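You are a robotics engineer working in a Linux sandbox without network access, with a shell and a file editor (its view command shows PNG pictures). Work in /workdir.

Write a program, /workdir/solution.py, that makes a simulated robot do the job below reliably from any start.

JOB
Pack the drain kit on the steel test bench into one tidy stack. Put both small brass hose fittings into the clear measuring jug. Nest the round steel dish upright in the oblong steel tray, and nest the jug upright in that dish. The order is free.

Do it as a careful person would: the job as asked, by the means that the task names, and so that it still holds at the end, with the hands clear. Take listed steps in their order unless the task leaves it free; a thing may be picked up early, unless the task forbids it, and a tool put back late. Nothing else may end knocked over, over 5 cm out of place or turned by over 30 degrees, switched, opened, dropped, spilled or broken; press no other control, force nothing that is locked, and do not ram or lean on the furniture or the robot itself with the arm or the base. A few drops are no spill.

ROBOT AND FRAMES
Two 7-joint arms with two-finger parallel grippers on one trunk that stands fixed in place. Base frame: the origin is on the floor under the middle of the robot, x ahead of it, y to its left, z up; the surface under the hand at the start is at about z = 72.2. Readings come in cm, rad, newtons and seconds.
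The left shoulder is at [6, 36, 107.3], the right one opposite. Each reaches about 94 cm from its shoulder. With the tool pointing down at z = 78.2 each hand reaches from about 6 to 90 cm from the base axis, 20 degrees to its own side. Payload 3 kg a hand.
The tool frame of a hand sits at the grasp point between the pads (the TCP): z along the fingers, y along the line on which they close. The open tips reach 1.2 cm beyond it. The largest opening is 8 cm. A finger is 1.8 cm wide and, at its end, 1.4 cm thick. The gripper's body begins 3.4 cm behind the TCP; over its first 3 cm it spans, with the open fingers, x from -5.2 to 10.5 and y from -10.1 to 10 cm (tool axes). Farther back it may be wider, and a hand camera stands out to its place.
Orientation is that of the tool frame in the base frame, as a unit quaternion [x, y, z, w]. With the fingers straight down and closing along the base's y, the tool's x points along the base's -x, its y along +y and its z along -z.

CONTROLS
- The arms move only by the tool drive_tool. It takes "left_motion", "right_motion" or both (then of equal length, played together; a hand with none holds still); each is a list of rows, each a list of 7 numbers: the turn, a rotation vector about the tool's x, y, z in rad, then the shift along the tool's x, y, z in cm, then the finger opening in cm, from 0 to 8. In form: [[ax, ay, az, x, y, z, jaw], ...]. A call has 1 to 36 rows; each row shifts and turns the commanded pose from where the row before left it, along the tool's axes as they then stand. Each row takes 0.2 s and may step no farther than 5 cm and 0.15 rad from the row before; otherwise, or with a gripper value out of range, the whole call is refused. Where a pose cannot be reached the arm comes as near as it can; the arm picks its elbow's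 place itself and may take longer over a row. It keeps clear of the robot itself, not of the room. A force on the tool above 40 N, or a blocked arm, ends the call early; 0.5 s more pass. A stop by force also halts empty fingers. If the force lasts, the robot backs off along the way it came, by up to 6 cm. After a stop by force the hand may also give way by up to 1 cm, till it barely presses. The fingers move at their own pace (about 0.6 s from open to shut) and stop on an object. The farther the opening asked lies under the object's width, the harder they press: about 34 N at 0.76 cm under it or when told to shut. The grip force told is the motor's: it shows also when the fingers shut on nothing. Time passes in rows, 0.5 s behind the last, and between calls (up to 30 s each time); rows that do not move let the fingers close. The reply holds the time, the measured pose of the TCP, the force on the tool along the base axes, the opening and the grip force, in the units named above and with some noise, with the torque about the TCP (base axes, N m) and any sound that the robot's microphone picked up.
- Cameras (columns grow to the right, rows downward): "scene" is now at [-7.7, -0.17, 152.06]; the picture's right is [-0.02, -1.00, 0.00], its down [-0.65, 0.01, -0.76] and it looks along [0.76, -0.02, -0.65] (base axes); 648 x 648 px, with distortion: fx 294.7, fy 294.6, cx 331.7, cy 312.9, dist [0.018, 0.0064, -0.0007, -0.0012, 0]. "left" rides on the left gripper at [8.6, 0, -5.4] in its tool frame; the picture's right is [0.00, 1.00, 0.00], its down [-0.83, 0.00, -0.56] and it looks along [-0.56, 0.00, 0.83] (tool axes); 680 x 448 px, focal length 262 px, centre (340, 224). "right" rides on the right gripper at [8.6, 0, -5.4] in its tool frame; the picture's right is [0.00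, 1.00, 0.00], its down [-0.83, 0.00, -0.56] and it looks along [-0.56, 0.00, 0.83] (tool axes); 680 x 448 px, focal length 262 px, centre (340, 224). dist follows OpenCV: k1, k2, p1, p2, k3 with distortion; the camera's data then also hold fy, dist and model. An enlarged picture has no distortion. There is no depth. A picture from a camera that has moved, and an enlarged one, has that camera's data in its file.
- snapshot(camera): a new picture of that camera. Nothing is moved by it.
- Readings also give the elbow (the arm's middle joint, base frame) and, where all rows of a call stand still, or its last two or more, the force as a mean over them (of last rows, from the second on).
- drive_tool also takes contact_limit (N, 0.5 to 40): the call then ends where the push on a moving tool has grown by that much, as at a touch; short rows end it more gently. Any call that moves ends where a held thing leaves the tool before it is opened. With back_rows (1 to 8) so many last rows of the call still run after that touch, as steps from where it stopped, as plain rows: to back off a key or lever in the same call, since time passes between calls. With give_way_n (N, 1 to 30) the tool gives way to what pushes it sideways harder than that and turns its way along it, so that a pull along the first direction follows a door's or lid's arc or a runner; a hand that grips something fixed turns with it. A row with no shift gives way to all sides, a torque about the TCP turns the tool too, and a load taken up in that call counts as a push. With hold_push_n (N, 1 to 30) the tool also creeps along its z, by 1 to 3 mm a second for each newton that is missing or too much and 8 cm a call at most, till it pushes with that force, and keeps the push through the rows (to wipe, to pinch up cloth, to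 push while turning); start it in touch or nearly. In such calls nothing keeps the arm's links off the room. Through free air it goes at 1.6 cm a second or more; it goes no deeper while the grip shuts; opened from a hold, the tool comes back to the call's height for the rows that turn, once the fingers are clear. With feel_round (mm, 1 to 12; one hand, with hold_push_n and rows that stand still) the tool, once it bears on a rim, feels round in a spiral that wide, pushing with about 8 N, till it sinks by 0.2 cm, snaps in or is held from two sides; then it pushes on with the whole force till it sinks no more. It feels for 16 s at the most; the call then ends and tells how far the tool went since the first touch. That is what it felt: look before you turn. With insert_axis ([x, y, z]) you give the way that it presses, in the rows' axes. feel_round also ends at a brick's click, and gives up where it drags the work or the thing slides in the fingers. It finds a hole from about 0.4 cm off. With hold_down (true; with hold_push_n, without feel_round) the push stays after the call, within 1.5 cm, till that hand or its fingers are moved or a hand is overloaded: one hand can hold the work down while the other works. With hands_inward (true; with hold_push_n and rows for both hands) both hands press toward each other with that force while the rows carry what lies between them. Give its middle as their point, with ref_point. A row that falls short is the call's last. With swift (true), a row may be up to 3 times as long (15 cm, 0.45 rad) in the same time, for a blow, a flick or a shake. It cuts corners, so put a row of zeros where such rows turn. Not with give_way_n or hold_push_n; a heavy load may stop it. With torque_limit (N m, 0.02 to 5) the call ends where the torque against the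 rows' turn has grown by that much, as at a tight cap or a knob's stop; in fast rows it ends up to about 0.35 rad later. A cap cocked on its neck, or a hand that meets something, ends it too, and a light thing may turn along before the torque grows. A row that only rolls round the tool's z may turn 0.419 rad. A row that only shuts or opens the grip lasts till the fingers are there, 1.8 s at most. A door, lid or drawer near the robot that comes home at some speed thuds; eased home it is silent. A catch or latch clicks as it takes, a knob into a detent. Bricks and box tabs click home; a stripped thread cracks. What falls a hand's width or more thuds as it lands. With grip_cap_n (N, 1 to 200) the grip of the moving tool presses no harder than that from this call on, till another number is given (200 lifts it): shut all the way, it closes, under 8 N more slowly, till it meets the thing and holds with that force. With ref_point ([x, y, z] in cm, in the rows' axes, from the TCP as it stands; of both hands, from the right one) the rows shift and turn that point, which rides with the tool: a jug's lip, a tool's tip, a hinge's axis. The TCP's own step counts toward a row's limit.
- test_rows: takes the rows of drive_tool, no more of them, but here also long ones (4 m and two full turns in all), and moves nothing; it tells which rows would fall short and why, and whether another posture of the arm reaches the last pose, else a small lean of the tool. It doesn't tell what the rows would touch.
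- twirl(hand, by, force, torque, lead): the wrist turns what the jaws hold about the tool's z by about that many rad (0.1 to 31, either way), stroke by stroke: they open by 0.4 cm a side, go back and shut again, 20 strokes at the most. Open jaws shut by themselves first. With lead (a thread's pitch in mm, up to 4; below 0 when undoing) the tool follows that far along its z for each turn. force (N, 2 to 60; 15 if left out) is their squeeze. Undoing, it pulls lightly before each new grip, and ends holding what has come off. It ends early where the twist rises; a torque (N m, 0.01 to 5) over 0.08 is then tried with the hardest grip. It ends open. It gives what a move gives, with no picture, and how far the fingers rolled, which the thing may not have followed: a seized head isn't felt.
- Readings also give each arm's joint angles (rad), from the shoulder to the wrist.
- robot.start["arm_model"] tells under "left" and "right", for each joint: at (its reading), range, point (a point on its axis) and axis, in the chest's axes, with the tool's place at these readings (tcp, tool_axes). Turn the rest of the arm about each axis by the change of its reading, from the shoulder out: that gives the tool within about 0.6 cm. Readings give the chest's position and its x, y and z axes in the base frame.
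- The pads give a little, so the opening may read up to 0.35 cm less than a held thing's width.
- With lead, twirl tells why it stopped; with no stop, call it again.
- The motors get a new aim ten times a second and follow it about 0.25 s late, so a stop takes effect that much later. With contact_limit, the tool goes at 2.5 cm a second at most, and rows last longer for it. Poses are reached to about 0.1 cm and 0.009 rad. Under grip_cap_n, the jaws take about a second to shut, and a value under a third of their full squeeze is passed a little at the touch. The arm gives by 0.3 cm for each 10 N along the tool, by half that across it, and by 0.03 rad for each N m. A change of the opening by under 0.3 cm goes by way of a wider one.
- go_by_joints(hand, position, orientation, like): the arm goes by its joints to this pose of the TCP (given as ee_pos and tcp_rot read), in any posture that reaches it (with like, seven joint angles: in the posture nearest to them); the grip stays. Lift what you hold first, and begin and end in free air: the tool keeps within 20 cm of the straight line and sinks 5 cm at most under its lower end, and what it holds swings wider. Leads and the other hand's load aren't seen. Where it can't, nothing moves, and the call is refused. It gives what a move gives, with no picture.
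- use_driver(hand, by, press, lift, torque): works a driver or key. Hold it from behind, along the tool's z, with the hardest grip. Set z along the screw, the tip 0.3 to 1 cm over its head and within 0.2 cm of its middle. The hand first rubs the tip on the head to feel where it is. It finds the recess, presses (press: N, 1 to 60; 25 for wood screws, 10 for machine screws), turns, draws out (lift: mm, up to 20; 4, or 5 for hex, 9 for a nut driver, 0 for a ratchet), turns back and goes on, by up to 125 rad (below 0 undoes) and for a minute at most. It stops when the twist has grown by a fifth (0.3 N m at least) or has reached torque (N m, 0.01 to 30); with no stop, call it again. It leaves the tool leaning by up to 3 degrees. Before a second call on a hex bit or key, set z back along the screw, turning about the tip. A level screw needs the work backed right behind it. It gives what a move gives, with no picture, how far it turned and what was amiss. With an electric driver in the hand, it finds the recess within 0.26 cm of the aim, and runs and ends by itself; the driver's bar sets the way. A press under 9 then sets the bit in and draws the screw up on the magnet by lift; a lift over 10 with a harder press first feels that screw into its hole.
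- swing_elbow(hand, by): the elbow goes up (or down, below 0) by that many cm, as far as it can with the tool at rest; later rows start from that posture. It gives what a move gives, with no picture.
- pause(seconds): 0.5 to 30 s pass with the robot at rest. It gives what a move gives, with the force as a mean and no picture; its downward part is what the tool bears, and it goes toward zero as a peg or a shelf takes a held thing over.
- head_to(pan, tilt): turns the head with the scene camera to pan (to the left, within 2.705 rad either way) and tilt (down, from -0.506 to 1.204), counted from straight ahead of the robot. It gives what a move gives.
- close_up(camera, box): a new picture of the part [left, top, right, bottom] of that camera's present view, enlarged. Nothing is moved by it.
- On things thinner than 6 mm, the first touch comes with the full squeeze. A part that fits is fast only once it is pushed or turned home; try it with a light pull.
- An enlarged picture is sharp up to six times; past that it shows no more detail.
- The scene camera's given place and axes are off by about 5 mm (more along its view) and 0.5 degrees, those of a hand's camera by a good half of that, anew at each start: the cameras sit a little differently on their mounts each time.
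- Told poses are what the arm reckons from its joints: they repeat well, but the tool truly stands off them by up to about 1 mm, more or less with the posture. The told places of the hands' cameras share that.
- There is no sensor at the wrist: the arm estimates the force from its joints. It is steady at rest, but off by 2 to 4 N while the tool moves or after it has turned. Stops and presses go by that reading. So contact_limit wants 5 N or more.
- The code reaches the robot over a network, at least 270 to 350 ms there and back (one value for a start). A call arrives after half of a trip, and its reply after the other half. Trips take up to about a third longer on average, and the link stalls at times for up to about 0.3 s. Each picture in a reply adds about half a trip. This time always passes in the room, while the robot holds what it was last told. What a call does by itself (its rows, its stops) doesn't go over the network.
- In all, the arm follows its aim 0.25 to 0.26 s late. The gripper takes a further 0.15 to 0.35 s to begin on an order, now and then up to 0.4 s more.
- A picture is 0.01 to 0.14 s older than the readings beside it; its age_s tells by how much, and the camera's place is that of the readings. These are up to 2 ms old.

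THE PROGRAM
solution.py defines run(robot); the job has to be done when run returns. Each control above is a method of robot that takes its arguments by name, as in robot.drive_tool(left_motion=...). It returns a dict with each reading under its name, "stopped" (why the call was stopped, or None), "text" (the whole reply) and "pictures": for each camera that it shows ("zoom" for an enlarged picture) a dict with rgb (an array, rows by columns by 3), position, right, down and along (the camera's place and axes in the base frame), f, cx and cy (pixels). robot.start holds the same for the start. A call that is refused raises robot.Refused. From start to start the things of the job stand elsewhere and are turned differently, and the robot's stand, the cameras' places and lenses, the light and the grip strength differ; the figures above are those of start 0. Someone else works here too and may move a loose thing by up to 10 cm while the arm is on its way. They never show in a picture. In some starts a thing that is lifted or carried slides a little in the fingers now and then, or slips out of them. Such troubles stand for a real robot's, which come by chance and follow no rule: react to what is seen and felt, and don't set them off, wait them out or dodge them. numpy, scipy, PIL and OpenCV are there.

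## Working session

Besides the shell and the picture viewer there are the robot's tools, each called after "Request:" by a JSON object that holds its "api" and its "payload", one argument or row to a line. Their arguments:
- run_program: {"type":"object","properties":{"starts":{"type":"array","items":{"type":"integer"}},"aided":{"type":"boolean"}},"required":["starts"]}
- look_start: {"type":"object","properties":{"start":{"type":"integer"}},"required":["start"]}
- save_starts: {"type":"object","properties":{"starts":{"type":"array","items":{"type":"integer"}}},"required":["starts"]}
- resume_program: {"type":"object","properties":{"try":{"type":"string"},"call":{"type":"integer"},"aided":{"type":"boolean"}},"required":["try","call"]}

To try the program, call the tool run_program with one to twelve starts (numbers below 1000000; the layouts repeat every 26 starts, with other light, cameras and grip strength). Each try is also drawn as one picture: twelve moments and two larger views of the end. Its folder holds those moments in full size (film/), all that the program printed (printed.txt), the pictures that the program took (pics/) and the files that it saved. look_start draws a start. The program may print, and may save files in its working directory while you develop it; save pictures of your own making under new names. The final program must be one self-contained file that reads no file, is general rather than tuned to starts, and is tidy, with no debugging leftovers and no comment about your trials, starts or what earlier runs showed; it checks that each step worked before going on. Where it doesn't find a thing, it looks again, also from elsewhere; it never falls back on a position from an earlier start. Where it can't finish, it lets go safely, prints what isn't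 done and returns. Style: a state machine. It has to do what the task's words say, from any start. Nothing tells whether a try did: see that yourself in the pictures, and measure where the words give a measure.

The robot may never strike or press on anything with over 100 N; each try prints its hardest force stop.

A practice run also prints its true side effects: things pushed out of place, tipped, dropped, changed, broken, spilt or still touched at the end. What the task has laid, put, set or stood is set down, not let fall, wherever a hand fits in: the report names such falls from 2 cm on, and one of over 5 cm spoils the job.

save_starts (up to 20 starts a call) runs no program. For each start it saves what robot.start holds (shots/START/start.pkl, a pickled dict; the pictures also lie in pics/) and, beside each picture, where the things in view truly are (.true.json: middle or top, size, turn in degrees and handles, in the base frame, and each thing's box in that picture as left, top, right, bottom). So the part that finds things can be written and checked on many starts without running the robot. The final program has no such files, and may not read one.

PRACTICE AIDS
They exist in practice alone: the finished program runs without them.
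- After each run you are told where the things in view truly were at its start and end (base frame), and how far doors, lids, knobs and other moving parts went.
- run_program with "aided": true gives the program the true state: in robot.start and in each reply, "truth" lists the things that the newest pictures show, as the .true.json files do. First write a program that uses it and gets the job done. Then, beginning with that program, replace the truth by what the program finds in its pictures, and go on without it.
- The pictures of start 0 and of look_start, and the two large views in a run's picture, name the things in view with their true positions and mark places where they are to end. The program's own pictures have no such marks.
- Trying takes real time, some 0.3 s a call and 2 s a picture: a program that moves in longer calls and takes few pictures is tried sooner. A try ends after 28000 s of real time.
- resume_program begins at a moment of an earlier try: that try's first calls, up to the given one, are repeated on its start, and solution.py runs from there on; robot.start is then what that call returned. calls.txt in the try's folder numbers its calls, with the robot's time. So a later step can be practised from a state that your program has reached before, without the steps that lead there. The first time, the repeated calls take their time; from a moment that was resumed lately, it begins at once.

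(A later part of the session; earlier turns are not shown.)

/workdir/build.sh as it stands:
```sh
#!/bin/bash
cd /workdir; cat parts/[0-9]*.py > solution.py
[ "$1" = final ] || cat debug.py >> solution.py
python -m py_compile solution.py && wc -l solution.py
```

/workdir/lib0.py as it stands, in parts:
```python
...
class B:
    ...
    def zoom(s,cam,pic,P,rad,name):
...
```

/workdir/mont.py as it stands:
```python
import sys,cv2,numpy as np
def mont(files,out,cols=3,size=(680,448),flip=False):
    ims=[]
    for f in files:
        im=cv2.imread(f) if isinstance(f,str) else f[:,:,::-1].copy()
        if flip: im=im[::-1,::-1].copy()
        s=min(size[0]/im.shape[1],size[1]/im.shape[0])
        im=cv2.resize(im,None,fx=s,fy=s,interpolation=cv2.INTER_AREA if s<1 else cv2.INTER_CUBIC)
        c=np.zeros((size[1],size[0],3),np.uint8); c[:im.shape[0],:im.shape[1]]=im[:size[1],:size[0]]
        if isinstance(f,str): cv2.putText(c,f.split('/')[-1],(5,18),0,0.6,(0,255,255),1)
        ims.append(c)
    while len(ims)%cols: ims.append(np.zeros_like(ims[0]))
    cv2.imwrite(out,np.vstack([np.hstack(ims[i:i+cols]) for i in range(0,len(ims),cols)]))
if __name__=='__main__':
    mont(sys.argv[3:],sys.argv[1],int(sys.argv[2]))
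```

```bash
cd /workdir && sed -n '/right hand takes the fitting/,/takes the dish/p' runs/070_start153/dbg.txt | grep -v "confirm\|elbow" | cut -c1-190; echo; sed -n '/takes the jug to the dish/,$p' runs/070_start76/dbg.txt | cut -c1-190; grep -h "POSTURE\|TEXT" runs/070*/dbg.txt
```

```text
the right hand takes the fitting to the jug
#40 t86 approach right cost 16.1 [ 43.35 -48.94  75.33] lean 61 yaw -140 jaw 8.0 j5 1.8
   #50 fitting N sh 0.54 seen 1.00 [ 45.05 -49.3 ] nipple err [-0.15  0.1 ] dyaw -0 tilt 0
#50 t112 close_in gap 8.01 F [0.  1.4 0.1] at [ 37.07 -52.    79.2 ]
   #53 fitting N sh 0.52 seen 1.00 [ 45.03 -49.3 ] nipple err [-0.17  0.1 ] dyaw -0 tilt 0
#53 t118 grasp right cost 15.6 [ 43.25 -49.14  75.33] lean 61 yaw -133 jaw 8.0 j5 1.6
   #55 MOVED brass hose nipple [45.2, -49.4, 73.9] -> [45.5, -47.9, 73.9] tilt 0
grasp: the fingers did not close on the fitting
#55 t126 recover gap 0.0 F [0.5 0.5 0.3] at [ 43.26 -49.23  75.31]
#57 t130 survey 
   #63 bench sh 0.64 seen 1.05 [ 35.89 -23.87  72.2 ] y-0 t0.0
   fittings [(array([ 45.41, -47.75]), 'nipple err [-0.09  0.15] dyaw -26 tilt 0')] doubtful 0 clutter 907
#66 t144 choose 
the right hand takes the fitting to the jug
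#66 t144 approach right cost 16.5 [ 44.37 -46.74  74.93] lean 51 yaw -150 jaw 8.0 j5 2.2
   #72 fitting N sh 0.47 seen 1.00 [ 45.34 -47.78] nipple err [-0.16  0.12] dyaw -0 tilt 0
#72 t173 close_in gap 7.94 F [0.  0.9 1.1] at [ 38.42 -48.41  79.97]
   #75 fitting N sh 0.43 seen 1.08 [ 45.35 -47.77] nipple err [-0.15  0.13] dyaw -0 tilt 0
#75 t182 grasp right cost 19.1 [ 44.21 -46.87  74.93] lean 51 yaw -144 jaw 8.0 j5 2.1
   #77 MOVED brass hose nipple [45.5, -47.9, 73.9] -> [45.0, -46.8, 74.0] tilt 1
#77 t189 slide_out gap 3.39 F [1.8 1.4 0. ] at [ 44.31 -46.97  74.96]
#79 t202 set_down right cost 13.8 [ 40.1  -63.77  74.96] lean 51 yaw -144 jaw 4.2 j5 1.5
   touch True [-1.8, -1.4, -1.7, -1.9, -1.9, -2.0, -2.1, -1.3, -0.5, 3.1]
#90 t220 release gap 3.39 F [-0.6  1.4  3.2] at [ 40.08 -63.76  74.97]
   #94 fitting N sh 0.46 seen 1.00 [ 40.67 -63.47] nipple err [-0.13  0.13] dyaw -1 tilt 0
#94 t224 choose gap 4.2 F [-0.7  0.7 -1.2] at [ 34.17 -65.85  79.89]
the right hand takes the fitting to the jug
#94 t224 approach right cost 1.7 [ 40.67 -63.47  74.  ] lean 0 yaw 55 jaw 5.2 j5 0.0
   #100 fitting N sh 0.53 seen 1.00 [ 40.74 -63.46] nipple err [-0.06  0.14] dyaw -1 tilt 0
#100 t238 close_in gap 5.21 F [-5.  -2.2 -1.3] at [ 40.68 -63.45  88.01]
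   #103 fitting N sh 0.53 seen 1.00 [ 40.82 -63.44] nipple err [0.02 0.16] dyaw -0 tilt 0
#103 t246 grasp right cost 1.7 [ 40.82 -63.44  74.  ] lean 0 yaw 55 jaw 5.2 j5 0.0
#105 t252 lift gap 2.97 F [ 0.1 -1.   0. ] at [ 40.85 -63.46  73.94]
#106 t254 carry right cost 1.4 [ 46.79 -13.74  84.3 ] lean 0 yaw 71 jaw 4.2 j5 0.0
#110 t265 drop_in right cost 1.4 [ 46.94 -13.55  84.3 ] lean 0 yaw 71 jaw 4.2 j5 0.0
   #114 in jug 2 area 19.9 mid [-0.38  0.24] true [array([-1.62,  0.85]), array([ 1.52, -1.13])]
#114 t274 choose gap 4.17 F [-0.1 -0.7 -0.7] at [ 46.9  -13.66  98.27]
the left hand takes the dish to the tray

the left hand takes the jug to the dish
#102 t224 approach left cost 5.7 [ 55.57 -29.97  84.93] lean 24 yaw -86 jaw 3.0 j5 0.2
   #105 elbow left [0.618, 0.637, 0.318, 1.555, 0.009, 0.59, -0.641]
   #106 confirm jug True sh 0.58 seen 0.83 [ 61.12 -29.42  72.2 ] y93 t0.0 err [ 0.12 -0.02  0.  ] truetilt 0 dyaw -2.2
   #107 in jug 2 area 22.9 mid [-0.02  0.22] true [array([-1.35,  1.17]), array([ 1.25, -1.06])]
#107 t238 close_in gap 2.96 F [ 5.1 -3.4  1.5] at [ 54.08 -24.45  97.91]
   #109 confirm jug True sh 0.59 seen 0.65 [ 60.89 -29.28  72.2 ] y90 t0.0 err [-0.11  0.12  0.  ] truetilt 0 dyaw -4.9
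#109 t245 grasp left cost 6.1 [ 55.3  -29.55  84.93] lean 24 yaw -89 jaw 3.0 j5 0.3
#111 t251 lift gap 0.46 F [-0.9 -0.6 -1.5] at [ 55.36 -29.61  84.88]
   #113 in hand jug sh 0.55 seen 0.58 [ 60.71 -29.22  76.29] y92 t1.0 err [-0.19  0.08  0.29] truetilt 1 dyaw -2.9 gap 0.46
lift: the jug cannot be put there as it is held
#113 t253 recover gap 0.46 F [-0.3  0.2 -2.8] at [ 55.38 -29.55  88.81]
recover: the jug cannot be put there as it is held
#114 t255 recover gap 0.46 F [-0.9 -0.3 -2.9] at [ 55.37 -29.55  88.81]
#115 t256 carry left cost 1.1 [ 60.14 -10.72  84.74] lean 23 yaw -44 jaw 2.2 j5 -0.1
   #117 MOVED brass hose nipple [61.9, -28.0, 78.1] -> [63.6, -5.0, 77.9] tilt 2
   #117 MOVED brass hose union [59.8, -30.8, 77.9] -> [64.1, -8.4, 77.6] tilt 2
   #117 MOVED measuring jug [60.9, -27.8, 83.2] -> [62.8, -5.6, 83.0] tilt 2
   #118 in hand jug sh 0.63 seen 0.58 [63.63 -6.68 75.96] y135 t1.1 err [-0.17  0.02  0.26] truetilt 2 dyaw -5.9 gap 0.46
#118 t261 set_down left cost 0.1 [ 59.8  -10.74  84.75] lean 24 yaw -44 jaw 2.2 j5 -0.2
   #119 MOVED brass hose nipple [63.6, -5.0, 77.9] -> [63.4, -4.9, 75.2] tilt 1
   #119 MOVED brass hose union [64.1, -8.4, 77.7] -> [63.9, -8.4, 75.0] tilt 1
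   #119 MOVED measuring jug [62.8, -5.6, 83.0] -> [62.5, -5.6, 80.3] tilt 1
   touch True [-3.8, -3.2, -3.0, -2.9, -3.0, -3.1, -3.4, -2.0, 0.8]
#128 t279 release gap 0.46 F [-0.3  0.5  1.2] at [ 59.76 -10.73  84.93]
   #131 confirm jug True sh 0.64 seen 1.00 [63.63 -6.59 72.2 ] y139 t0.0 err [-0.07 -0.09  0.  ] truetilt 0 dyaw -2.4
#131 t284 survey gap 2.17 F [1.1 0.4 0.7] at [55.   -7.71 97.57]
   #134 elbow left [0.499, -0.756, -0.328, 2.702, -0.286, 1.077, 0.171]
   #136 elbow left [0.087, -0.827, -0.185, 2.698, -0.147, 1.208, -0.099]
   #138 elbow left [-0.175, -0.998, -0.195, 2.735, -0.166, 1.398, -0.255]
   #142 bench sh 0.51 seen 1.07 [ 56.07 -28.96  72.2 ] y-0 t0.0
   #143 confirm dish True sh 0.91 seen 1.00 [90.49  4.98 74.41] y0 t0.4 err [ 0.   -0.14 -0.09] truetilt 1
   #144 confirm tray True sh 0.83 seen 0.49 [90.74  5.02 72.2 ] y73 t0.0 err [ 0.34 -0.08  0.  ] truetilt 0 dyaw 179.7
   #145 confirm jug True sh 0.68 seen 1.00 [63.68 -6.68 72.2 ] y138 t0.0 err [-0.02 -0.18  0.  ] truetilt 0 dyaw -3.4
   fittings [] doubtful 0 clutter 869
#145 t303 choose 
the left hand takes the jug to the dish
#145 t303 approach left cost 6.0 [ 59.91 -10.82  84.93] lean 24 yaw -44 jaw 3.0 j5 -0.1
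   #150 confirm jug True sh 0.66 seen 1.00 [63.61 -6.64 72.2 ] y139 t0.0 err [-0.09 -0.14  0.  ] truetilt 0 dyaw -2.4
   #151 in jug 2 area 23.9 mid [-0.03  0.23] true [array([-1.42,  1.15]), array([ 1.21, -1.07])]
#151 t324 close_in gap 2.96 F [-0.4  1.5  0.4] at [55.11 -7.66 97.59]
   #153 confirm jug True sh 0.57 seen 0.84 [63.52 -6.62 72.2 ] y138 t0.0 err [-0.18 -0.12  0.  ] truetilt 0 dyaw -2.7
#153 t330 grasp left cost 6.0 [ 59.82 -10.82  84.93] lean 24 yaw -43 jaw 3.0 j5 -0.2
#155 t337 lift gap 0.49 F [ 1.  -0.2 -1.1] at [ 59.79 -10.9   84.9 ]
   #157 in hand jug sh 0.70 seen 0.61 [63.43 -6.77 76.07] y136 t0.9 err [-0.17 -0.07 -0.03] truetilt 1 dyaw -3.6 gap 0.49
#157 t338 carry left cost 1.7 [85.49  3.05 88.48] lean 24 yaw -73 jaw 2.2 j5 0.3
   #160 in hand jug sh 0.65 seen 0.60 [90.84  4.97 81.58] y107 t0.3 err [-0.06 -0.13 -0.02] truetilt 0 dyaw -3.4 gap 0.46
   #161 confirm dish True sh 0.67 seen 0.78 [90.65  4.9  74.43] y73 t0.3 err [ 0.16 -0.21 -0.07] truetilt 1
#161 t346 set_down left cost 2.1 [85.66  2.9  88.52] lean 24 yaw -73 jaw 2.2 j5 0.3
   touch True [-5.2, -4.5, -5.3, -5.4, -4.1, -4.7, -4.6, -4.3, -3.8, -2.4, 0.6]
#173 t369 release gap 0.49 F [-1.  -0.4  1.2] at [85.64  2.91 88.49]
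   #176 confirm dish True sh 0.50 seen 1.00 [90.75  4.89 74.43] y72 t0.6 err [ 0.23 -0.21 -0.07] truetilt 0
   #177 confirm jug True sh 0.60 seen 1.00 [91.22  4.88 75.89] y108 t0.6 err [ 0.12 -0.02 -0.01] truetilt 0 dyaw -1.9
#177 t374 choose gap 2.17 F [ 0.   0.  -2.2] at [ 82.93   7.82 101.07]
#177 t374 wind_up 
The drain kit is packed.
   #65 POSTURE [-0.47  0.5   0.    1.9   0.    0.75 -0.92] [-0.47  0.5  -0.    1.9  -0.01  0.74 -0.9 ]
```

```bash
cd /workdir && ./build.sh final && cp solution.py final_071.py && rm -f final_068_candidate.py && cp -r parts parts_v12 && awk 'length>120' solution.py | wc -l; python -m pyflakes solution.py 2>&1 | head; diff final_065.py final_071.py
```

```text
1891 solution.py
0
python3.13: No module named pyflakes
273a274,278
> def drooped(hold, degrees):
>     """A tool pose in a thing's frame as it becomes when the thing droops from the fingers."""
>     return hold.turned(np.radians(degrees) * toward(heading(hold.p) + 90))
> 
> 
331,332c336
<         """A tool pose in the thing's frame as it becomes when the thing droops from the fingers."""
<         return hold.turned(np.radians(self.sag) * toward(heading(hold.p) + 90))
---
>         return drooped(hold, self.sag)
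406c410
<     sag, sinks, let_go = 7.5, 2.0, 1.6
---
>     sag, sinks, let_go = 7.5, 3.0, 1.6
719,720c723,724
<     def sways(self, angles, way):
<         """How far the elbow strays to the side at each pose of a way, when the joints follow it by the least change."""
---
>     def following(self, angles, way):
>         """The joint angles at each pose of a way, when the joints follow it by the least change."""
724c728,732
<         joints = self.forward(np.vstack(rows[1:]))[0] - self.shoulder
---
>         return np.vstack(rows[1:])
> 
>     def sways(self, angles, way):
>         """How far the elbow strays to the side at each pose of a way."""
>         joints = self.forward(self.following(angles, way))[0] - self.shoulder
875,876c883,885
<     def swing(self, goal):
<         """Through free air by the joints, into the elbow-up posture."""
---
>     def swing(self, goal, like=None):
>         """Through free air by the joints, into a posture like the given one or else the elbow-up one."""
>         like = self.chain.postures([goal])[0][0] if like is None else like
878,879c887,893
<                        orientation=Rotation.from_matrix(goal.R).as_quat().tolist(),
<                        like=self.chain.postures([goal])[0][0].tolist())
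---
>                        orientation=Rotation.from_matrix(goal.R).as_quat().tolist(), like=like.tolist())
> 
>     def take_posture(self, like):
>         """By small steps, so that the tool keeps its place."""
>         pose = self.pose
>         for angles in np.linspace(self.angles, like, 1 + int(np.abs(like - self.angles).max() / 0.2))[1:]:
>             self.swing(pose, angles)
981a996,1002
>     def forearm_gaps(self, arm, angles):
>         return self.tree.query(arm.chain.forearm(angles))[0].min(axis=1)
> 
>     def forearm_gap_along(self, arm, *waypoints):
>         """How near the forearm's core comes to anything when the arm goes on from the posture that it has now."""
>         return self.forearm_gaps(arm, arm.chain.following(arm.angles, arm.steps_to(waypoints, 1.5, Arm.TURN))).min()
> 
1004c1025
<             forearm_gap = self.tree.query(np.hstack([arm.chain.forearm(down), arm.chain.forearm(up)]))[0].min(axis=1)
---
>             forearm_gap = np.minimum(self.forearm_gaps(arm, down), self.forearm_gaps(arm, up))
1180c1201,1202
<             best = self.fit_vessel(thing, standing(best.pose.p, best.pose.yaw), view, ON_BENCH, NARROW)
---
>             level = self.fit_vessel(thing, standing(best.pose.p, best.pose.yaw), view, ON_BENCH, NARROW)
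>             best = level if level.score > 0.8 * best.score else best
1225c1247
<         """A vessel may have drooped, swung about the pads or slid down since it was held so."""
---
>         """A vessel may have swung about the pads or slid down since it was held so; near its lip it droops far."""
1230,1232c1252,1254
<         changes = np.vstack([lattice([0], (0, -2, 2, -6, 6, -12, 12), (0, 0.7, 1.4)),
<                              lattice((-2, 2, -5, 5), [0], [0])])
<         holds = [hold.shifted(slide * UP) @ Pose(R=turn("xy", (droop, swing))) for droop, swing, slide in changes]
---
>         changes = np.vstack([lattice([0], (0, -2, 2, -6, 6, -12, 12), (0, 0.7, 1.4)), lattice((-2, 2, -5, 5), [0], [0]),
>                              lattice((10, 17, 24), (0, -7, 7), (0.7, 1.6))])
>         holds = [drooped(hold.shifted(slide * UP) @ Pose(R=turn("y", swing)), droop) for droop, swing, slide in changes]
1235c1257
<         if best.share < 0.75 * thing.shape.good_share:
---
>         if best.share < thing.shape.good_share:
1352c1374
<     EASY_COST, EASY_REACH, BRINK = 8.0, 72.0, 7.0
---
>     EASY_COST, EASY_REACH, BRINK, FOREARM_GAP = 8.0, 72.0, 7.0, 7.0
1489c1511
<             if plan:
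---
>             if plan and room.forearm_gap_along(arm, *way) > self.FOREARM_GAP:
1700a1723,1725
>         if self.scene.room().forearm_gap_along(arm, plan.hover, plan.tool) < self.FOREARM_GAP + 2:
>             arm.move(plan.hover, **Arm.GENTLY)
>             arm.take_posture(plan.angles)
```

Request:
{"api": "run_program", "payload": {
  "starts": [164,165,166,167,168,169,170,171,172,173,174,175]
}}

```text
start 164: the program ran to its end; ended at 236 s after 106 calls; force stops 0; side effects: none; picture: runs/071_start164/film.png
truly, at the start (base frame, cm): brass hose nipple middle [47.5, -46.1, 73.9], turned -98.0 degrees; jug top [52.3, -19.5, 72.6], turned -101.0 degrees; brass hose union middle [67.0, -5.7, 73.7], turned 65.0 degrees; steel parts dish middle [52.2, 8.4, 74.3], turned 170.0 degrees; drip tray top [83.9, 0.0, 72.6], turned 133.0 degrees; measuring jug middle [52.0, -20.9, 79.4], turned -101.0 degrees; parts dish top [52.2, 8.4, 73.6], turned 170.0 degrees; motor shaft middle [57.8, -59.4, 83.5], turned to 0.0 degrees (shut 0.0, open 360.0)
truly, at the end (base frame, cm): brass hose nipple middle [83.8, -0.9, 78.1], turned -5.0 degrees; jug top [83.5, -0.5, 76.3], turned -114.0 degrees; brass hose union middle [84.6, 2.3, 78.1], turned 154.0 degrees; steel parts dish middle [83.9, 0.0, 76.6], turned 154.0 degrees; drip tray top [83.9, 0.0, 72.6], turned 133.0 degrees; measuring jug middle [82.8, -1.9, 83.2], turned -114.0 degrees; parts dish top [83.9, 0.0, 75.9], turned 154.0 degrees
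truly, parts that move: motor shaft turns from 0 (shut) to 360 (open) degrees: 0 at the start, 0 to 0 on the way, 0 at the end; drive isolator turns from 0 (shut) to 90 (open) degrees: 0 at the start, 0 to 0 on the way, 0 at the end
the right hand takes the fitting to the jug
the right hand takes the fitting to the jug
the right hand takes the dish to the tray
the left hand takes the jug to the dish
The drain kit is packed.

start 165: the program ran to its end; ended at 468 s after 203 calls; force stops 0; side effects: none; picture: runs/071_start165/film.png
truly, at the start (base frame, cm): brass hose nipple middle [55.3, -36.4, 73.9], turned -104.0 degrees; jug top [57.4, -1.2, 72.6], turned -35.0 degrees; brass hose union middle [60.0, 19.9, 73.7], turned -145.0 degrees; steel parts dish middle [58.6, 42.3, 74.3], turned 34.0 degrees; drip tray top [84.1, 28.0, 72.6], turned -13.0 degrees; measuring jug middle [58.6, -2.1, 79.4], turned -35.0 degrees; parts dish top [58.6, 42.3, 73.6], turned 34.0 degrees
truly, at the end (base frame, cm): brass hose nipple middle [85.6, 28.5, 81.1], turned -30.0 degrees; jug top [84.3, 27.5, 76.3], turned -170.0 degrees; brass hose union middle [84.7, 27.7, 77.8], turned -39.0 degrees; steel parts dish middle [84.2, 27.9, 76.6], turned -81.0 degrees; drip tray top [84.1, 28.0, 72.6], turned -13.0 degrees; measuring jug middle [82.8, 27.3, 83.2], turned -170.0 degrees; parts dish top [84.2, 27.9, 75.9], turned -81.0 degrees
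truly, parts that move: motor shaft turns from 0 (shut) to 360 (open) degrees: 0 at the start, 0 to 0 on the way, 0 at the end; drive isolator turns from 0 (shut) to 90 (open) degrees: 0 at the start, 0 to 0 on the way, 0 at the end
the left hand takes the fitting to the jug
carry: the left arm stopped: stopped in row 9 (left hand): the held thing left the tool; the commanded pose is now the measured one
the left hand takes the fitting to the jug
carry: the left arm stopped: stopped in row 7 (left hand): the held thing left the tool; the commanded pose is now the measured one
the left hand takes the fitting to the jug
lift: the left arm stopped: stopped in row 5 (left hand): the held thing left the tool; the commanded pose is now the measured one
the left hand takes the fitting to the jug
the right hand takes the fitting to the jug
the left hand takes the dish to the tray
the left hand takes the jug to the dish
The drain kit is packed.

start 166: the program ran to its end; ended at 464 s after 208 calls; force stops 0; side effects: none; picture: runs/071_start166/film.png
truly, at the start (base frame, cm): brass hose nipple middle [53.5, -46.8, 73.9], turned 111.0 degrees; jug top [60.2, -10.8, 72.6], turned 93.0 degrees; brass hose union middle [62.6, 8.8, 73.7], turned 167.0 degrees; steel parts dish middle [64.7, 42.2, 74.3], turned -37.0 degrees; drip tray top [83.1, 14.1, 72.6], turned -67.0 degrees; measuring jug middle [60.1, -9.4, 79.4], turned 93.0 degrees; parts dish top [64.7, 42.2, 73.6], turned -37.0 degrees; motor shaft middle [62.8, -49.4, 83.5], turned to 0.0 degrees (shut 0.0, open 360.0)
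truly, at the end (base frame, cm): brass hose nipple middle [84.8, 16.2, 78.0], turned 175.0 degrees; jug top [83.2, 14.1, 76.3], turned 124.0 degrees; brass hose union middle [82.4, 12.4, 77.8], turned -56.0 degrees; steel parts dish middle [83.1, 14.1, 76.6], turned -153.0 degrees; drip tray top [83.1, 14.1, 72.6], turned -67.0 degrees; measuring jug middle [82.3, 15.3, 83.2], turned 124.0 degrees; parts dish top [83.1, 14.1, 75.9], turned -153.0 degrees
truly, parts that move: motor shaft turns from 0 (shut) to 360 (open) degrees: 0 at the start, 0 to 0 on the way, 0 at the end; drive isolator turns from 0 (shut) to 90 (open) degrees: 0 at the start, 0 to 0 on the way, 0 at the end
the left hand takes the fitting to the jug
carry: the left arm stopped: stopped in row 14 (left hand): the held thing left the tool; the commanded pose is now the measured one
the left hand takes the fitting to the jug
carry: the left arm stopped: stopped in row 9 (left hand): the held thing left the tool; the commanded pose is now the measured one
the left hand takes the fitting to the jug
the left hand takes the fitting to the jug
the right hand takes the fitting to the jug
the left hand takes the dish to the tray
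the left hand takes the jug to the dish
The drain kit is packed.

start 167: the program ran to its end; ended at 265 s after 115 calls; force stops 0; side effects: none; picture: runs/071_start167/film.png
truly, at the start (base frame, cm): brass hose nipple middle [53.3, -34.8, 73.9], turned -86.0 degrees; jug top [56.8, -16.5, 72.6], turned 14.0 degrees; brass hose union middle [73.9, 15.9, 73.7], turned 51.0 degrees; steel parts dish middle [57.0, 25.3, 74.3], turned -7.0 degrees; drip tray top [88.3, 15.8, 72.6], turned 16.0 degrees; measuring jug middle [58.2, -16.2, 79.4], turned 14.0 degrees; parts dish top [57.0, 25.3, 73.6], turned -7.0 degrees; motor shaft middle [62.8, -54.4, 83.5], turned to 0.0 degrees (shut 0.0, open 360.0); black spray gun middle [80.3, -13.5, 73.8], turned -80.0 degrees
truly, at the end (base frame, cm): brass hose nipple middle [87.7, 17.1, 78.2], turned -52.0 degrees; jug top [88.6, 15.3, 76.3], turned 62.0 degrees; brass hose union middle [90.1, 14.3, 77.9], turned -157.0 degrees; steel parts dish middle [88.4, 15.8, 76.6], turned 155.0 degrees; drip tray top [88.3, 15.8, 72.6], turned 16.0 degrees; measuring jug middle [89.2, 16.7, 83.2], turned 62.0 degrees; parts dish top [88.4, 15.8, 75.9], turned 155.0 degrees
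truly, parts that move: motor shaft turns from 0 (shut) to 360 (open) degrees: 0 at the start, 0 to 0 on the way, 0 at the end; drive isolator turns from 0 (shut) to 90 (open) degrees: 0 at the start, 0 to 0 on the way, 0 at the end
the left hand takes the fitting to the jug
the right hand takes the fitting to the jug
the left hand takes the dish to the tray
the left hand takes the jug to the dish
The drain kit is packed.

start 168: the program ran to its end; ended at 244 s after 108 calls; force stops 0; side effects: none; picture: runs/071_start168/film.png
truly, at the start (base frame, cm): brass hose nipple middle [60.3, -19.5, 73.9], turned -150.0 degrees; jug top [59.3, -2.9, 72.6], turned -105.0 degrees; brass hose union middle [72.8, 13.3, 73.7], turned 175.0 degrees; steel parts dish middle [76.8, 39.5, 74.3], turned 74.0 degrees; drip tray top [85.2, 16.6, 72.6], turned 170.0 degrees; measuring jug middle [58.9, -4.3, 79.4], turned -105.0 degrees; parts dish top [76.8, 39.5, 73.6], turned 74.0 degrees
truly, at the end (base frame, cm): brass hose nipple middle [84.1, 14.6, 78.1], turned -16.0 degrees; jug top [85.4, 16.0, 76.3], turned 30.0 degrees; brass hose union middle [85.9, 18.1, 78.6], turned -131.0 degrees; steel parts dish middle [85.3, 16.4, 76.6], turned -3.0 degrees; drip tray top [85.3, 16.6, 72.6], turned 170.0 degrees; measuring jug middle [86.6, 16.7, 83.2], turned 30.0 degrees; parts dish top [85.3, 16.4, 75.9], turned -3.0 degrees
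truly, parts that move: motor shaft turns from 0 (shut) to 360 (open) degrees: 0 at the start, 0 to 0 on the way, 0 at the end; drive isolator turns from 0 (shut) to 90 (open) degrees: 0 at the start, 0 to 0 on the way, 0 at the end
the right hand takes the fitting to the jug
the left hand takes the fitting to the jug
the left hand takes the dish to the tray
the left hand takes the jug to the dish
The drain kit is packed.

start 169: the program ran to its end; ended at 268 s after 113 calls; force stops 0; side effects: none; picture: runs/071_start169/film.png
truly, at the start (base frame, cm): brass hose nipple middle [60.1, -34.0, 73.9], turned -142.0 degrees; jug top [60.7, -11.3, 72.6], turned 98.0 degrees; brass hose union middle [61.2, 22.4, 73.7], turned -180.0 degrees; steel parts dish middle [85.7, 40.0, 74.3], turned 103.0 degrees; drip tray top [61.7, 33.9, 72.6], turned 98.0 degrees; measuring jug middle [60.5, -9.9, 79.4], turned 98.0 degrees; parts dish top [85.7, 40.0, 73.6], turned 103.0 degrees; drive isolator middle [103.6, -6.1, 120.9], turned to 0.0 degrees (shut 0.0, open 90.0); black spray gun middle [80.3, -3.1, 73.8], turned -80.0 degrees
truly, at the end (base frame, cm): brass hose nipple middle [63.9, 33.4, 78.3], turned 38.0 degrees; jug top [61.8, 33.8, 76.3], turned 132.0 degrees; brass hose union middle [60.3, 34.1, 77.8], turned -131.0 degrees; steel parts dish middle [61.6, 33.9, 76.6], turned -58.0 degrees; drip tray top [61.7, 33.9, 72.6], turned 98.0 degrees; measuring jug middle [60.8, 34.9, 83.2], turned 132.0 degrees; parts dish top [61.6, 33.9, 75.9], turned -58.0 degrees
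truly, parts that move: drive isolator turns from 0 (shut) to 90 (open) degrees: 0 at the start, 0 to 0 on the way, 0 at the end; motor shaft turns from 0 (shut) to 360 (open) degrees: 0 at the start, 0 to 0 on the way, 0 at the end
the left hand takes the fitting to the jug
the right hand takes the fitting to the jug
the left hand takes the dish to the tray
the left hand takes the jug to the dish
The drain kit is packed.

start 170: the program ran to its end; ended at 346 s after 152 calls; force stops 0; side effects: none; picture: runs/071_start170/film.png
truly, at the start (base frame, cm): brass hose nipple middle [79.5, -19.3, 73.9], turned 83.0 degrees; jug top [63.3, -11.0, 72.6], turned -63.0 degrees; brass hose union middle [69.7, 25.0, 73.7], turned 42.0 degrees; steel parts dish middle [66.9, 39.4, 74.3], turned 10.0 degrees; drip tray top [87.5, 24.6, 72.6], turned -71.0 degrees; measuring jug middle [64.0, -12.3, 79.4], turned -63.0 degrees; parts dish top [66.9, 39.4, 73.6], turned 10.0 degrees
truly, at the end (base frame, cm): brass hose nipple middle [88.1, 21.6, 77.9], turned 132.0 degrees; jug top [87.4, 24.2, 76.3], turned -138.0 degrees; brass hose union middle [88.2, 26.3, 77.8], turned 12.0 degrees; steel parts dish middle [87.6, 24.6, 76.6], turned 178.0 degrees; drip tray top [87.5, 24.6, 72.6], turned -71.0 degrees; measuring jug middle [86.3, 23.3, 83.2], turned -138.0 degrees; parts dish top [87.6, 24.6, 75.9], turned 178.0 degrees
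truly, parts that move: motor shaft turns from 0 (shut) to 360 (open) degrees: 0 at the start, 0 to 0 on the way, 0 at the end; drive isolator turns from 0 (shut) to 90 (open) degrees: 0 at the start, 0 to 0 on the way, 0 at the end
the left hand takes the fitting to the jug
the right hand takes the fitting to the jug
the right hand takes the jug to the side
the right hand takes the fitting to the jug
the left hand takes the dish to the tray
the left hand takes the jug to the dish
The drain kit is packed.

start 171: the program ran to its end; ended at 266 s after 119 calls; force stops 0; side effects: none; picture: runs/071_start171/film.png
truly, at the start (base frame, cm): brass hose nipple middle [62.0, -32.4, 73.9], turned 116.0 degrees; jug top [67.0, -2.9, 72.6], turned -90.0 degrees; brass hose union middle [70.0, 12.4, 73.7], turned -25.0 degrees; steel parts dish middle [89.6, 33.8, 74.3], turned 177.0 degrees; drip tray top [85.2, 17.1, 72.6], turned -88.0 degrees; measuring jug middle [67.0, -4.4, 79.4], turned -90.0 degrees; parts dish top [89.6, 33.8, 73.6], turned 177.0 degrees; black spray gun middle [85.3, -9.5, 73.8], turned -80.0 degrees; drive isolator middle [108.6, -11.1, 120.9], turned to 0.0 degrees (shut 0.0, open 90.0)
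truly, at the end (base frame, cm): brass hose nipple middle [85.4, 18.8, 78.1], turned 95.0 degrees; jug top [85.4, 17.0, 76.3], turned -72.0 degrees; brass hose union middle [85.8, 15.1, 77.8], turned -158.0 degrees; steel parts dish middle [85.1, 17.1, 76.6], turned 178.0 degrees; drip tray top [85.2, 17.1, 72.6], turned -88.0 degrees; measuring jug middle [85.9, 15.6, 83.2], turned -72.0 degrees; parts dish top [85.1, 17.1, 75.9], turned 178.0 degrees
truly, parts that move: drive isolator turns from 0 (shut) to 90 (open) degrees: 0 at the start, 0 to 0 on the way, 0 at the end; motor shaft turns from 0 (shut) to 360 (open) degrees: 0 at the start, 0 to 0 on the way, 0 at the end
the right hand takes the fitting to the jug
the left hand takes the fitting to the jug
the left hand takes the dish to the tray
the left hand takes the jug to the dish
The drain kit is packed.

start 172: the program ran to its end; ended at 384 s after 179 calls; force stops 0; side effects: none; picture: runs/071_start172/film.png
truly, at the start (base frame, cm): brass hose nipple middle [75.2, 7.8, 73.9], turned -75.0 degrees; jug top [46.4, 36.5, 72.6], turned -45.0 degrees; brass hose union middle [33.0, 48.3, 73.7], turned -112.0 degrees; steel parts dish middle [25.1, 75.2, 74.3], turned -77.0 degrees; drip tray top [41.4, 62.8, 72.6], turned 151.0 degrees; measuring jug middle [47.4, 35.5, 79.4], turned -45.0 degrees; parts dish top [25.1, 75.2, 73.6], turned -77.0 degrees; motor shaft middle [79.3, 9.5, 83.5], turned to 0.0 degrees (shut 0.0, open 360.0); steel drip tray middle [41.4, 62.8, 73.9], turned 151.0 degrees
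truly, at the end (base frame, cm): brass hose nipple middle [43.5, 64.4, 77.9], turned 141.0 degrees; jug top [41.5, 62.4, 76.3], turned -1.0 degrees; brass hose union middle [40.8, 61.4, 77.9], turned -134.0 degrees; steel parts dish middle [41.4, 62.8, 76.6], turned -141.0 degrees; drip tray top [41.4, 62.8, 72.6], turned 151.0 degrees; measuring jug middle [42.9, 62.4, 83.2], turned -1.0 degrees; parts dish top [41.4, 62.8, 75.9], turned -141.0 degrees; steel drip tray middle [41.4, 62.8, 73.9], turned 151.0 degrees
truly, parts that move: motor shaft turns from 0 (shut) to 360 (open) degrees: 0 at the start, 0 to 0 on the way, 0 at the end
the left hand takes the fitting to the jug
the left hand takes the fitting to the jug
the left hand takes the fitting to the jug
the left hand takes the fitting to the jug
the left hand takes the dish to the tray
the left hand takes the jug to the dish
the left hand takes the jug to the dish
The drain kit is packed.

start 173: the program ran to its end; ended at 259 s after 110 calls; force stops 0; side effects: none; picture: runs/071_start173/film.png
truly, at the start (base frame, cm): brass hose nipple middle [49.8, -38.2, 73.9], turned 106.0 degrees; jug top [53.0, -3.7, 72.6], turned -50.0 degrees; brass hose union middle [53.3, 20.8, 73.7], turned 85.0 degrees; steel parts dish middle [54.5, 39.2, 74.3], turned 15.0 degrees; drip tray top [81.4, 26.3, 72.6], turned 112.0 degrees; measuring jug middle [53.9, -4.8, 79.4], turned -50.0 degrees; parts dish top [54.5, 39.2, 73.6], turned 15.0 degrees; drive isolator middle [98.6, -6.1, 120.9], turned to 0.0 degrees (shut 0.0, open 90.0)
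truly, at the end (base frame, cm): brass hose nipple middle [82.6, 27.6, 78.0], turned -10.0 degrees; jug top [81.3, 26.3, 76.3], turned 83.0 degrees; brass hose union middle [79.9, 25.2, 77.8], turned -141.0 degrees; steel parts dish middle [81.5, 26.3, 76.6], turned -100.0 degrees; drip tray top [81.4, 26.3, 72.6], turned 112.0 degrees; measuring jug middle [81.4, 27.7, 83.1], turned 83.0 degrees; parts dish top [81.5, 26.3, 75.9], turned -100.0 degrees
truly, parts that move: drive isolator turns from 0 (shut) to 90 (open) degrees: 0 at the start, 0 to 0 on the way, 0 at the end; motor shaft turns from 0 (shut) to 360 (open) degrees: 0 at the start, 0 to 0 on the way, 0 at the end
the right hand takes the fitting to the jug
the right hand takes the fitting to the jug
the left hand takes the dish to the tray
the left hand takes the jug to the dish
The drain kit is packed.

start 174: the program ran to its end; ended at 234 s after 102 calls; force stops 0; side effects: none; picture: runs/071_start174/film.png
truly, at the start (base frame, cm): brass hose nipple middle [59.5, -37.4, 73.9], turned -137.0 degrees; jug top [62.0, -8.5, 72.6], turned -90.0 degrees; brass hose union middle [61.1, 6.9, 73.7], turned 85.0 degrees; steel parts dish middle [64.2, 20.8, 74.3], turned -178.0 degrees; drip tray top [85.7, 25.6, 72.6], turned -64.0 degrees; measuring jug middle [62.0, -10.0, 79.4], turned -90.0 degrees; parts dish top [64.2, 20.8, 73.6], turned -178.0 degrees; black spray gun middle [80.3, -15.2, 73.8], turned -80.0 degrees
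truly, at the end (base frame, cm): brass hose nipple middle [87.5, 26.3, 78.0], turned -89.0 degrees; jug top [85.6, 25.3, 76.3], turned -119.0 degrees; brass hose union middle [84.2, 26.2, 77.8], turned 28.0 degrees; steel parts dish middle [85.7, 25.6, 76.6], turned 81.0 degrees; drip tray top [85.7, 25.6, 72.6], turned -64.0 degrees; measuring jug middle [84.9, 24.1, 83.1], turned -119.0 degrees; parts dish top [85.7, 25.6, 75.9], turned 81.0 degrees
truly, parts that move: motor shaft turns from 0 (shut) to 360 (open) degrees: 0 at the start, 0 to 0 on the way, 0 at the end
the right hand takes the fitting to the jug
the left hand takes the fitting to the jug
the left hand takes the dish to the tray
the left hand takes the jug to the dish
The drain kit is packed.

start 175: the program ran to its end; ended at 396 s after 175 calls; force stops 0; side effects: none; picture: runs/071_start175/film.png
truly, at the start (base frame, cm): brass hose nipple middle [55.0, -48.3, 73.9], turned -117.0 degrees; jug top [61.5, -7.1, 72.6], turned -173.0 degrees; brass hose union middle [62.4, 11.7, 73.7], turned 3.0 degrees; steel parts dish middle [58.9, 32.5, 74.3], turned 107.0 degrees; drip tray top [84.4, 20.0, 72.6], turned 42.0 degrees; measuring jug middle [60.0, -7.3, 79.4], turned -173.0 degrees; parts dish top [58.9, 32.5, 73.6], turned 107.0 degrees
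truly, at the end (base frame, cm): brass hose nipple middle [84.7, 17.8, 78.1], turned -93.0 degrees; jug top [84.8, 19.7, 76.3], turned 84.0 degrees; brass hose union middle [85.7, 22.3, 77.8], turned 89.0 degrees; steel parts dish middle [84.6, 20.0, 76.6], turned -42.0 degrees; drip tray top [84.4, 20.0, 72.6], turned 42.0 degrees; measuring jug middle [84.8, 21.1, 83.2], turned 84.0 degrees; parts dish top [84.6, 20.0, 75.9], turned -42.0 degrees
truly, parts that move: motor shaft turns from 0 (shut) to 360 (open) degrees: 0 at the start, 0 to 0 on the way, 0 at the end; drive isolator turns from 0 (shut) to 90 (open) degrees: 0 at the start, 0 to 0 on the way, 0 at the end
the left hand takes the fitting to the jug
carry: the left arm stopped: stopped in row 10 (left hand): the held thing left the tool; the commanded pose is now the measured one
the left hand takes the fitting to the jug
the right hand takes the fitting to the jug
carry: the right arm stopped: stopped in row 10 (right hand): the held thing left the tool; the commanded pose is now the measured one
the right hand takes the fitting to the jug
the left hand takes the dish to the tray
the left hand takes the jug to the dish
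The drain kit is packed.
```

```bash
cd /workdir && cmp solution.py final_071.py && echo same; python - <<'E'
import glob
from mont import mont
fs=[sorted(glob.glob(f'runs/071_start{i}/pics/*zoom.png'))[-1] for i in range(164,176)]
mont(fs,'v/a.png',4,(480,316),flip=True)
E
```

```text
same
```

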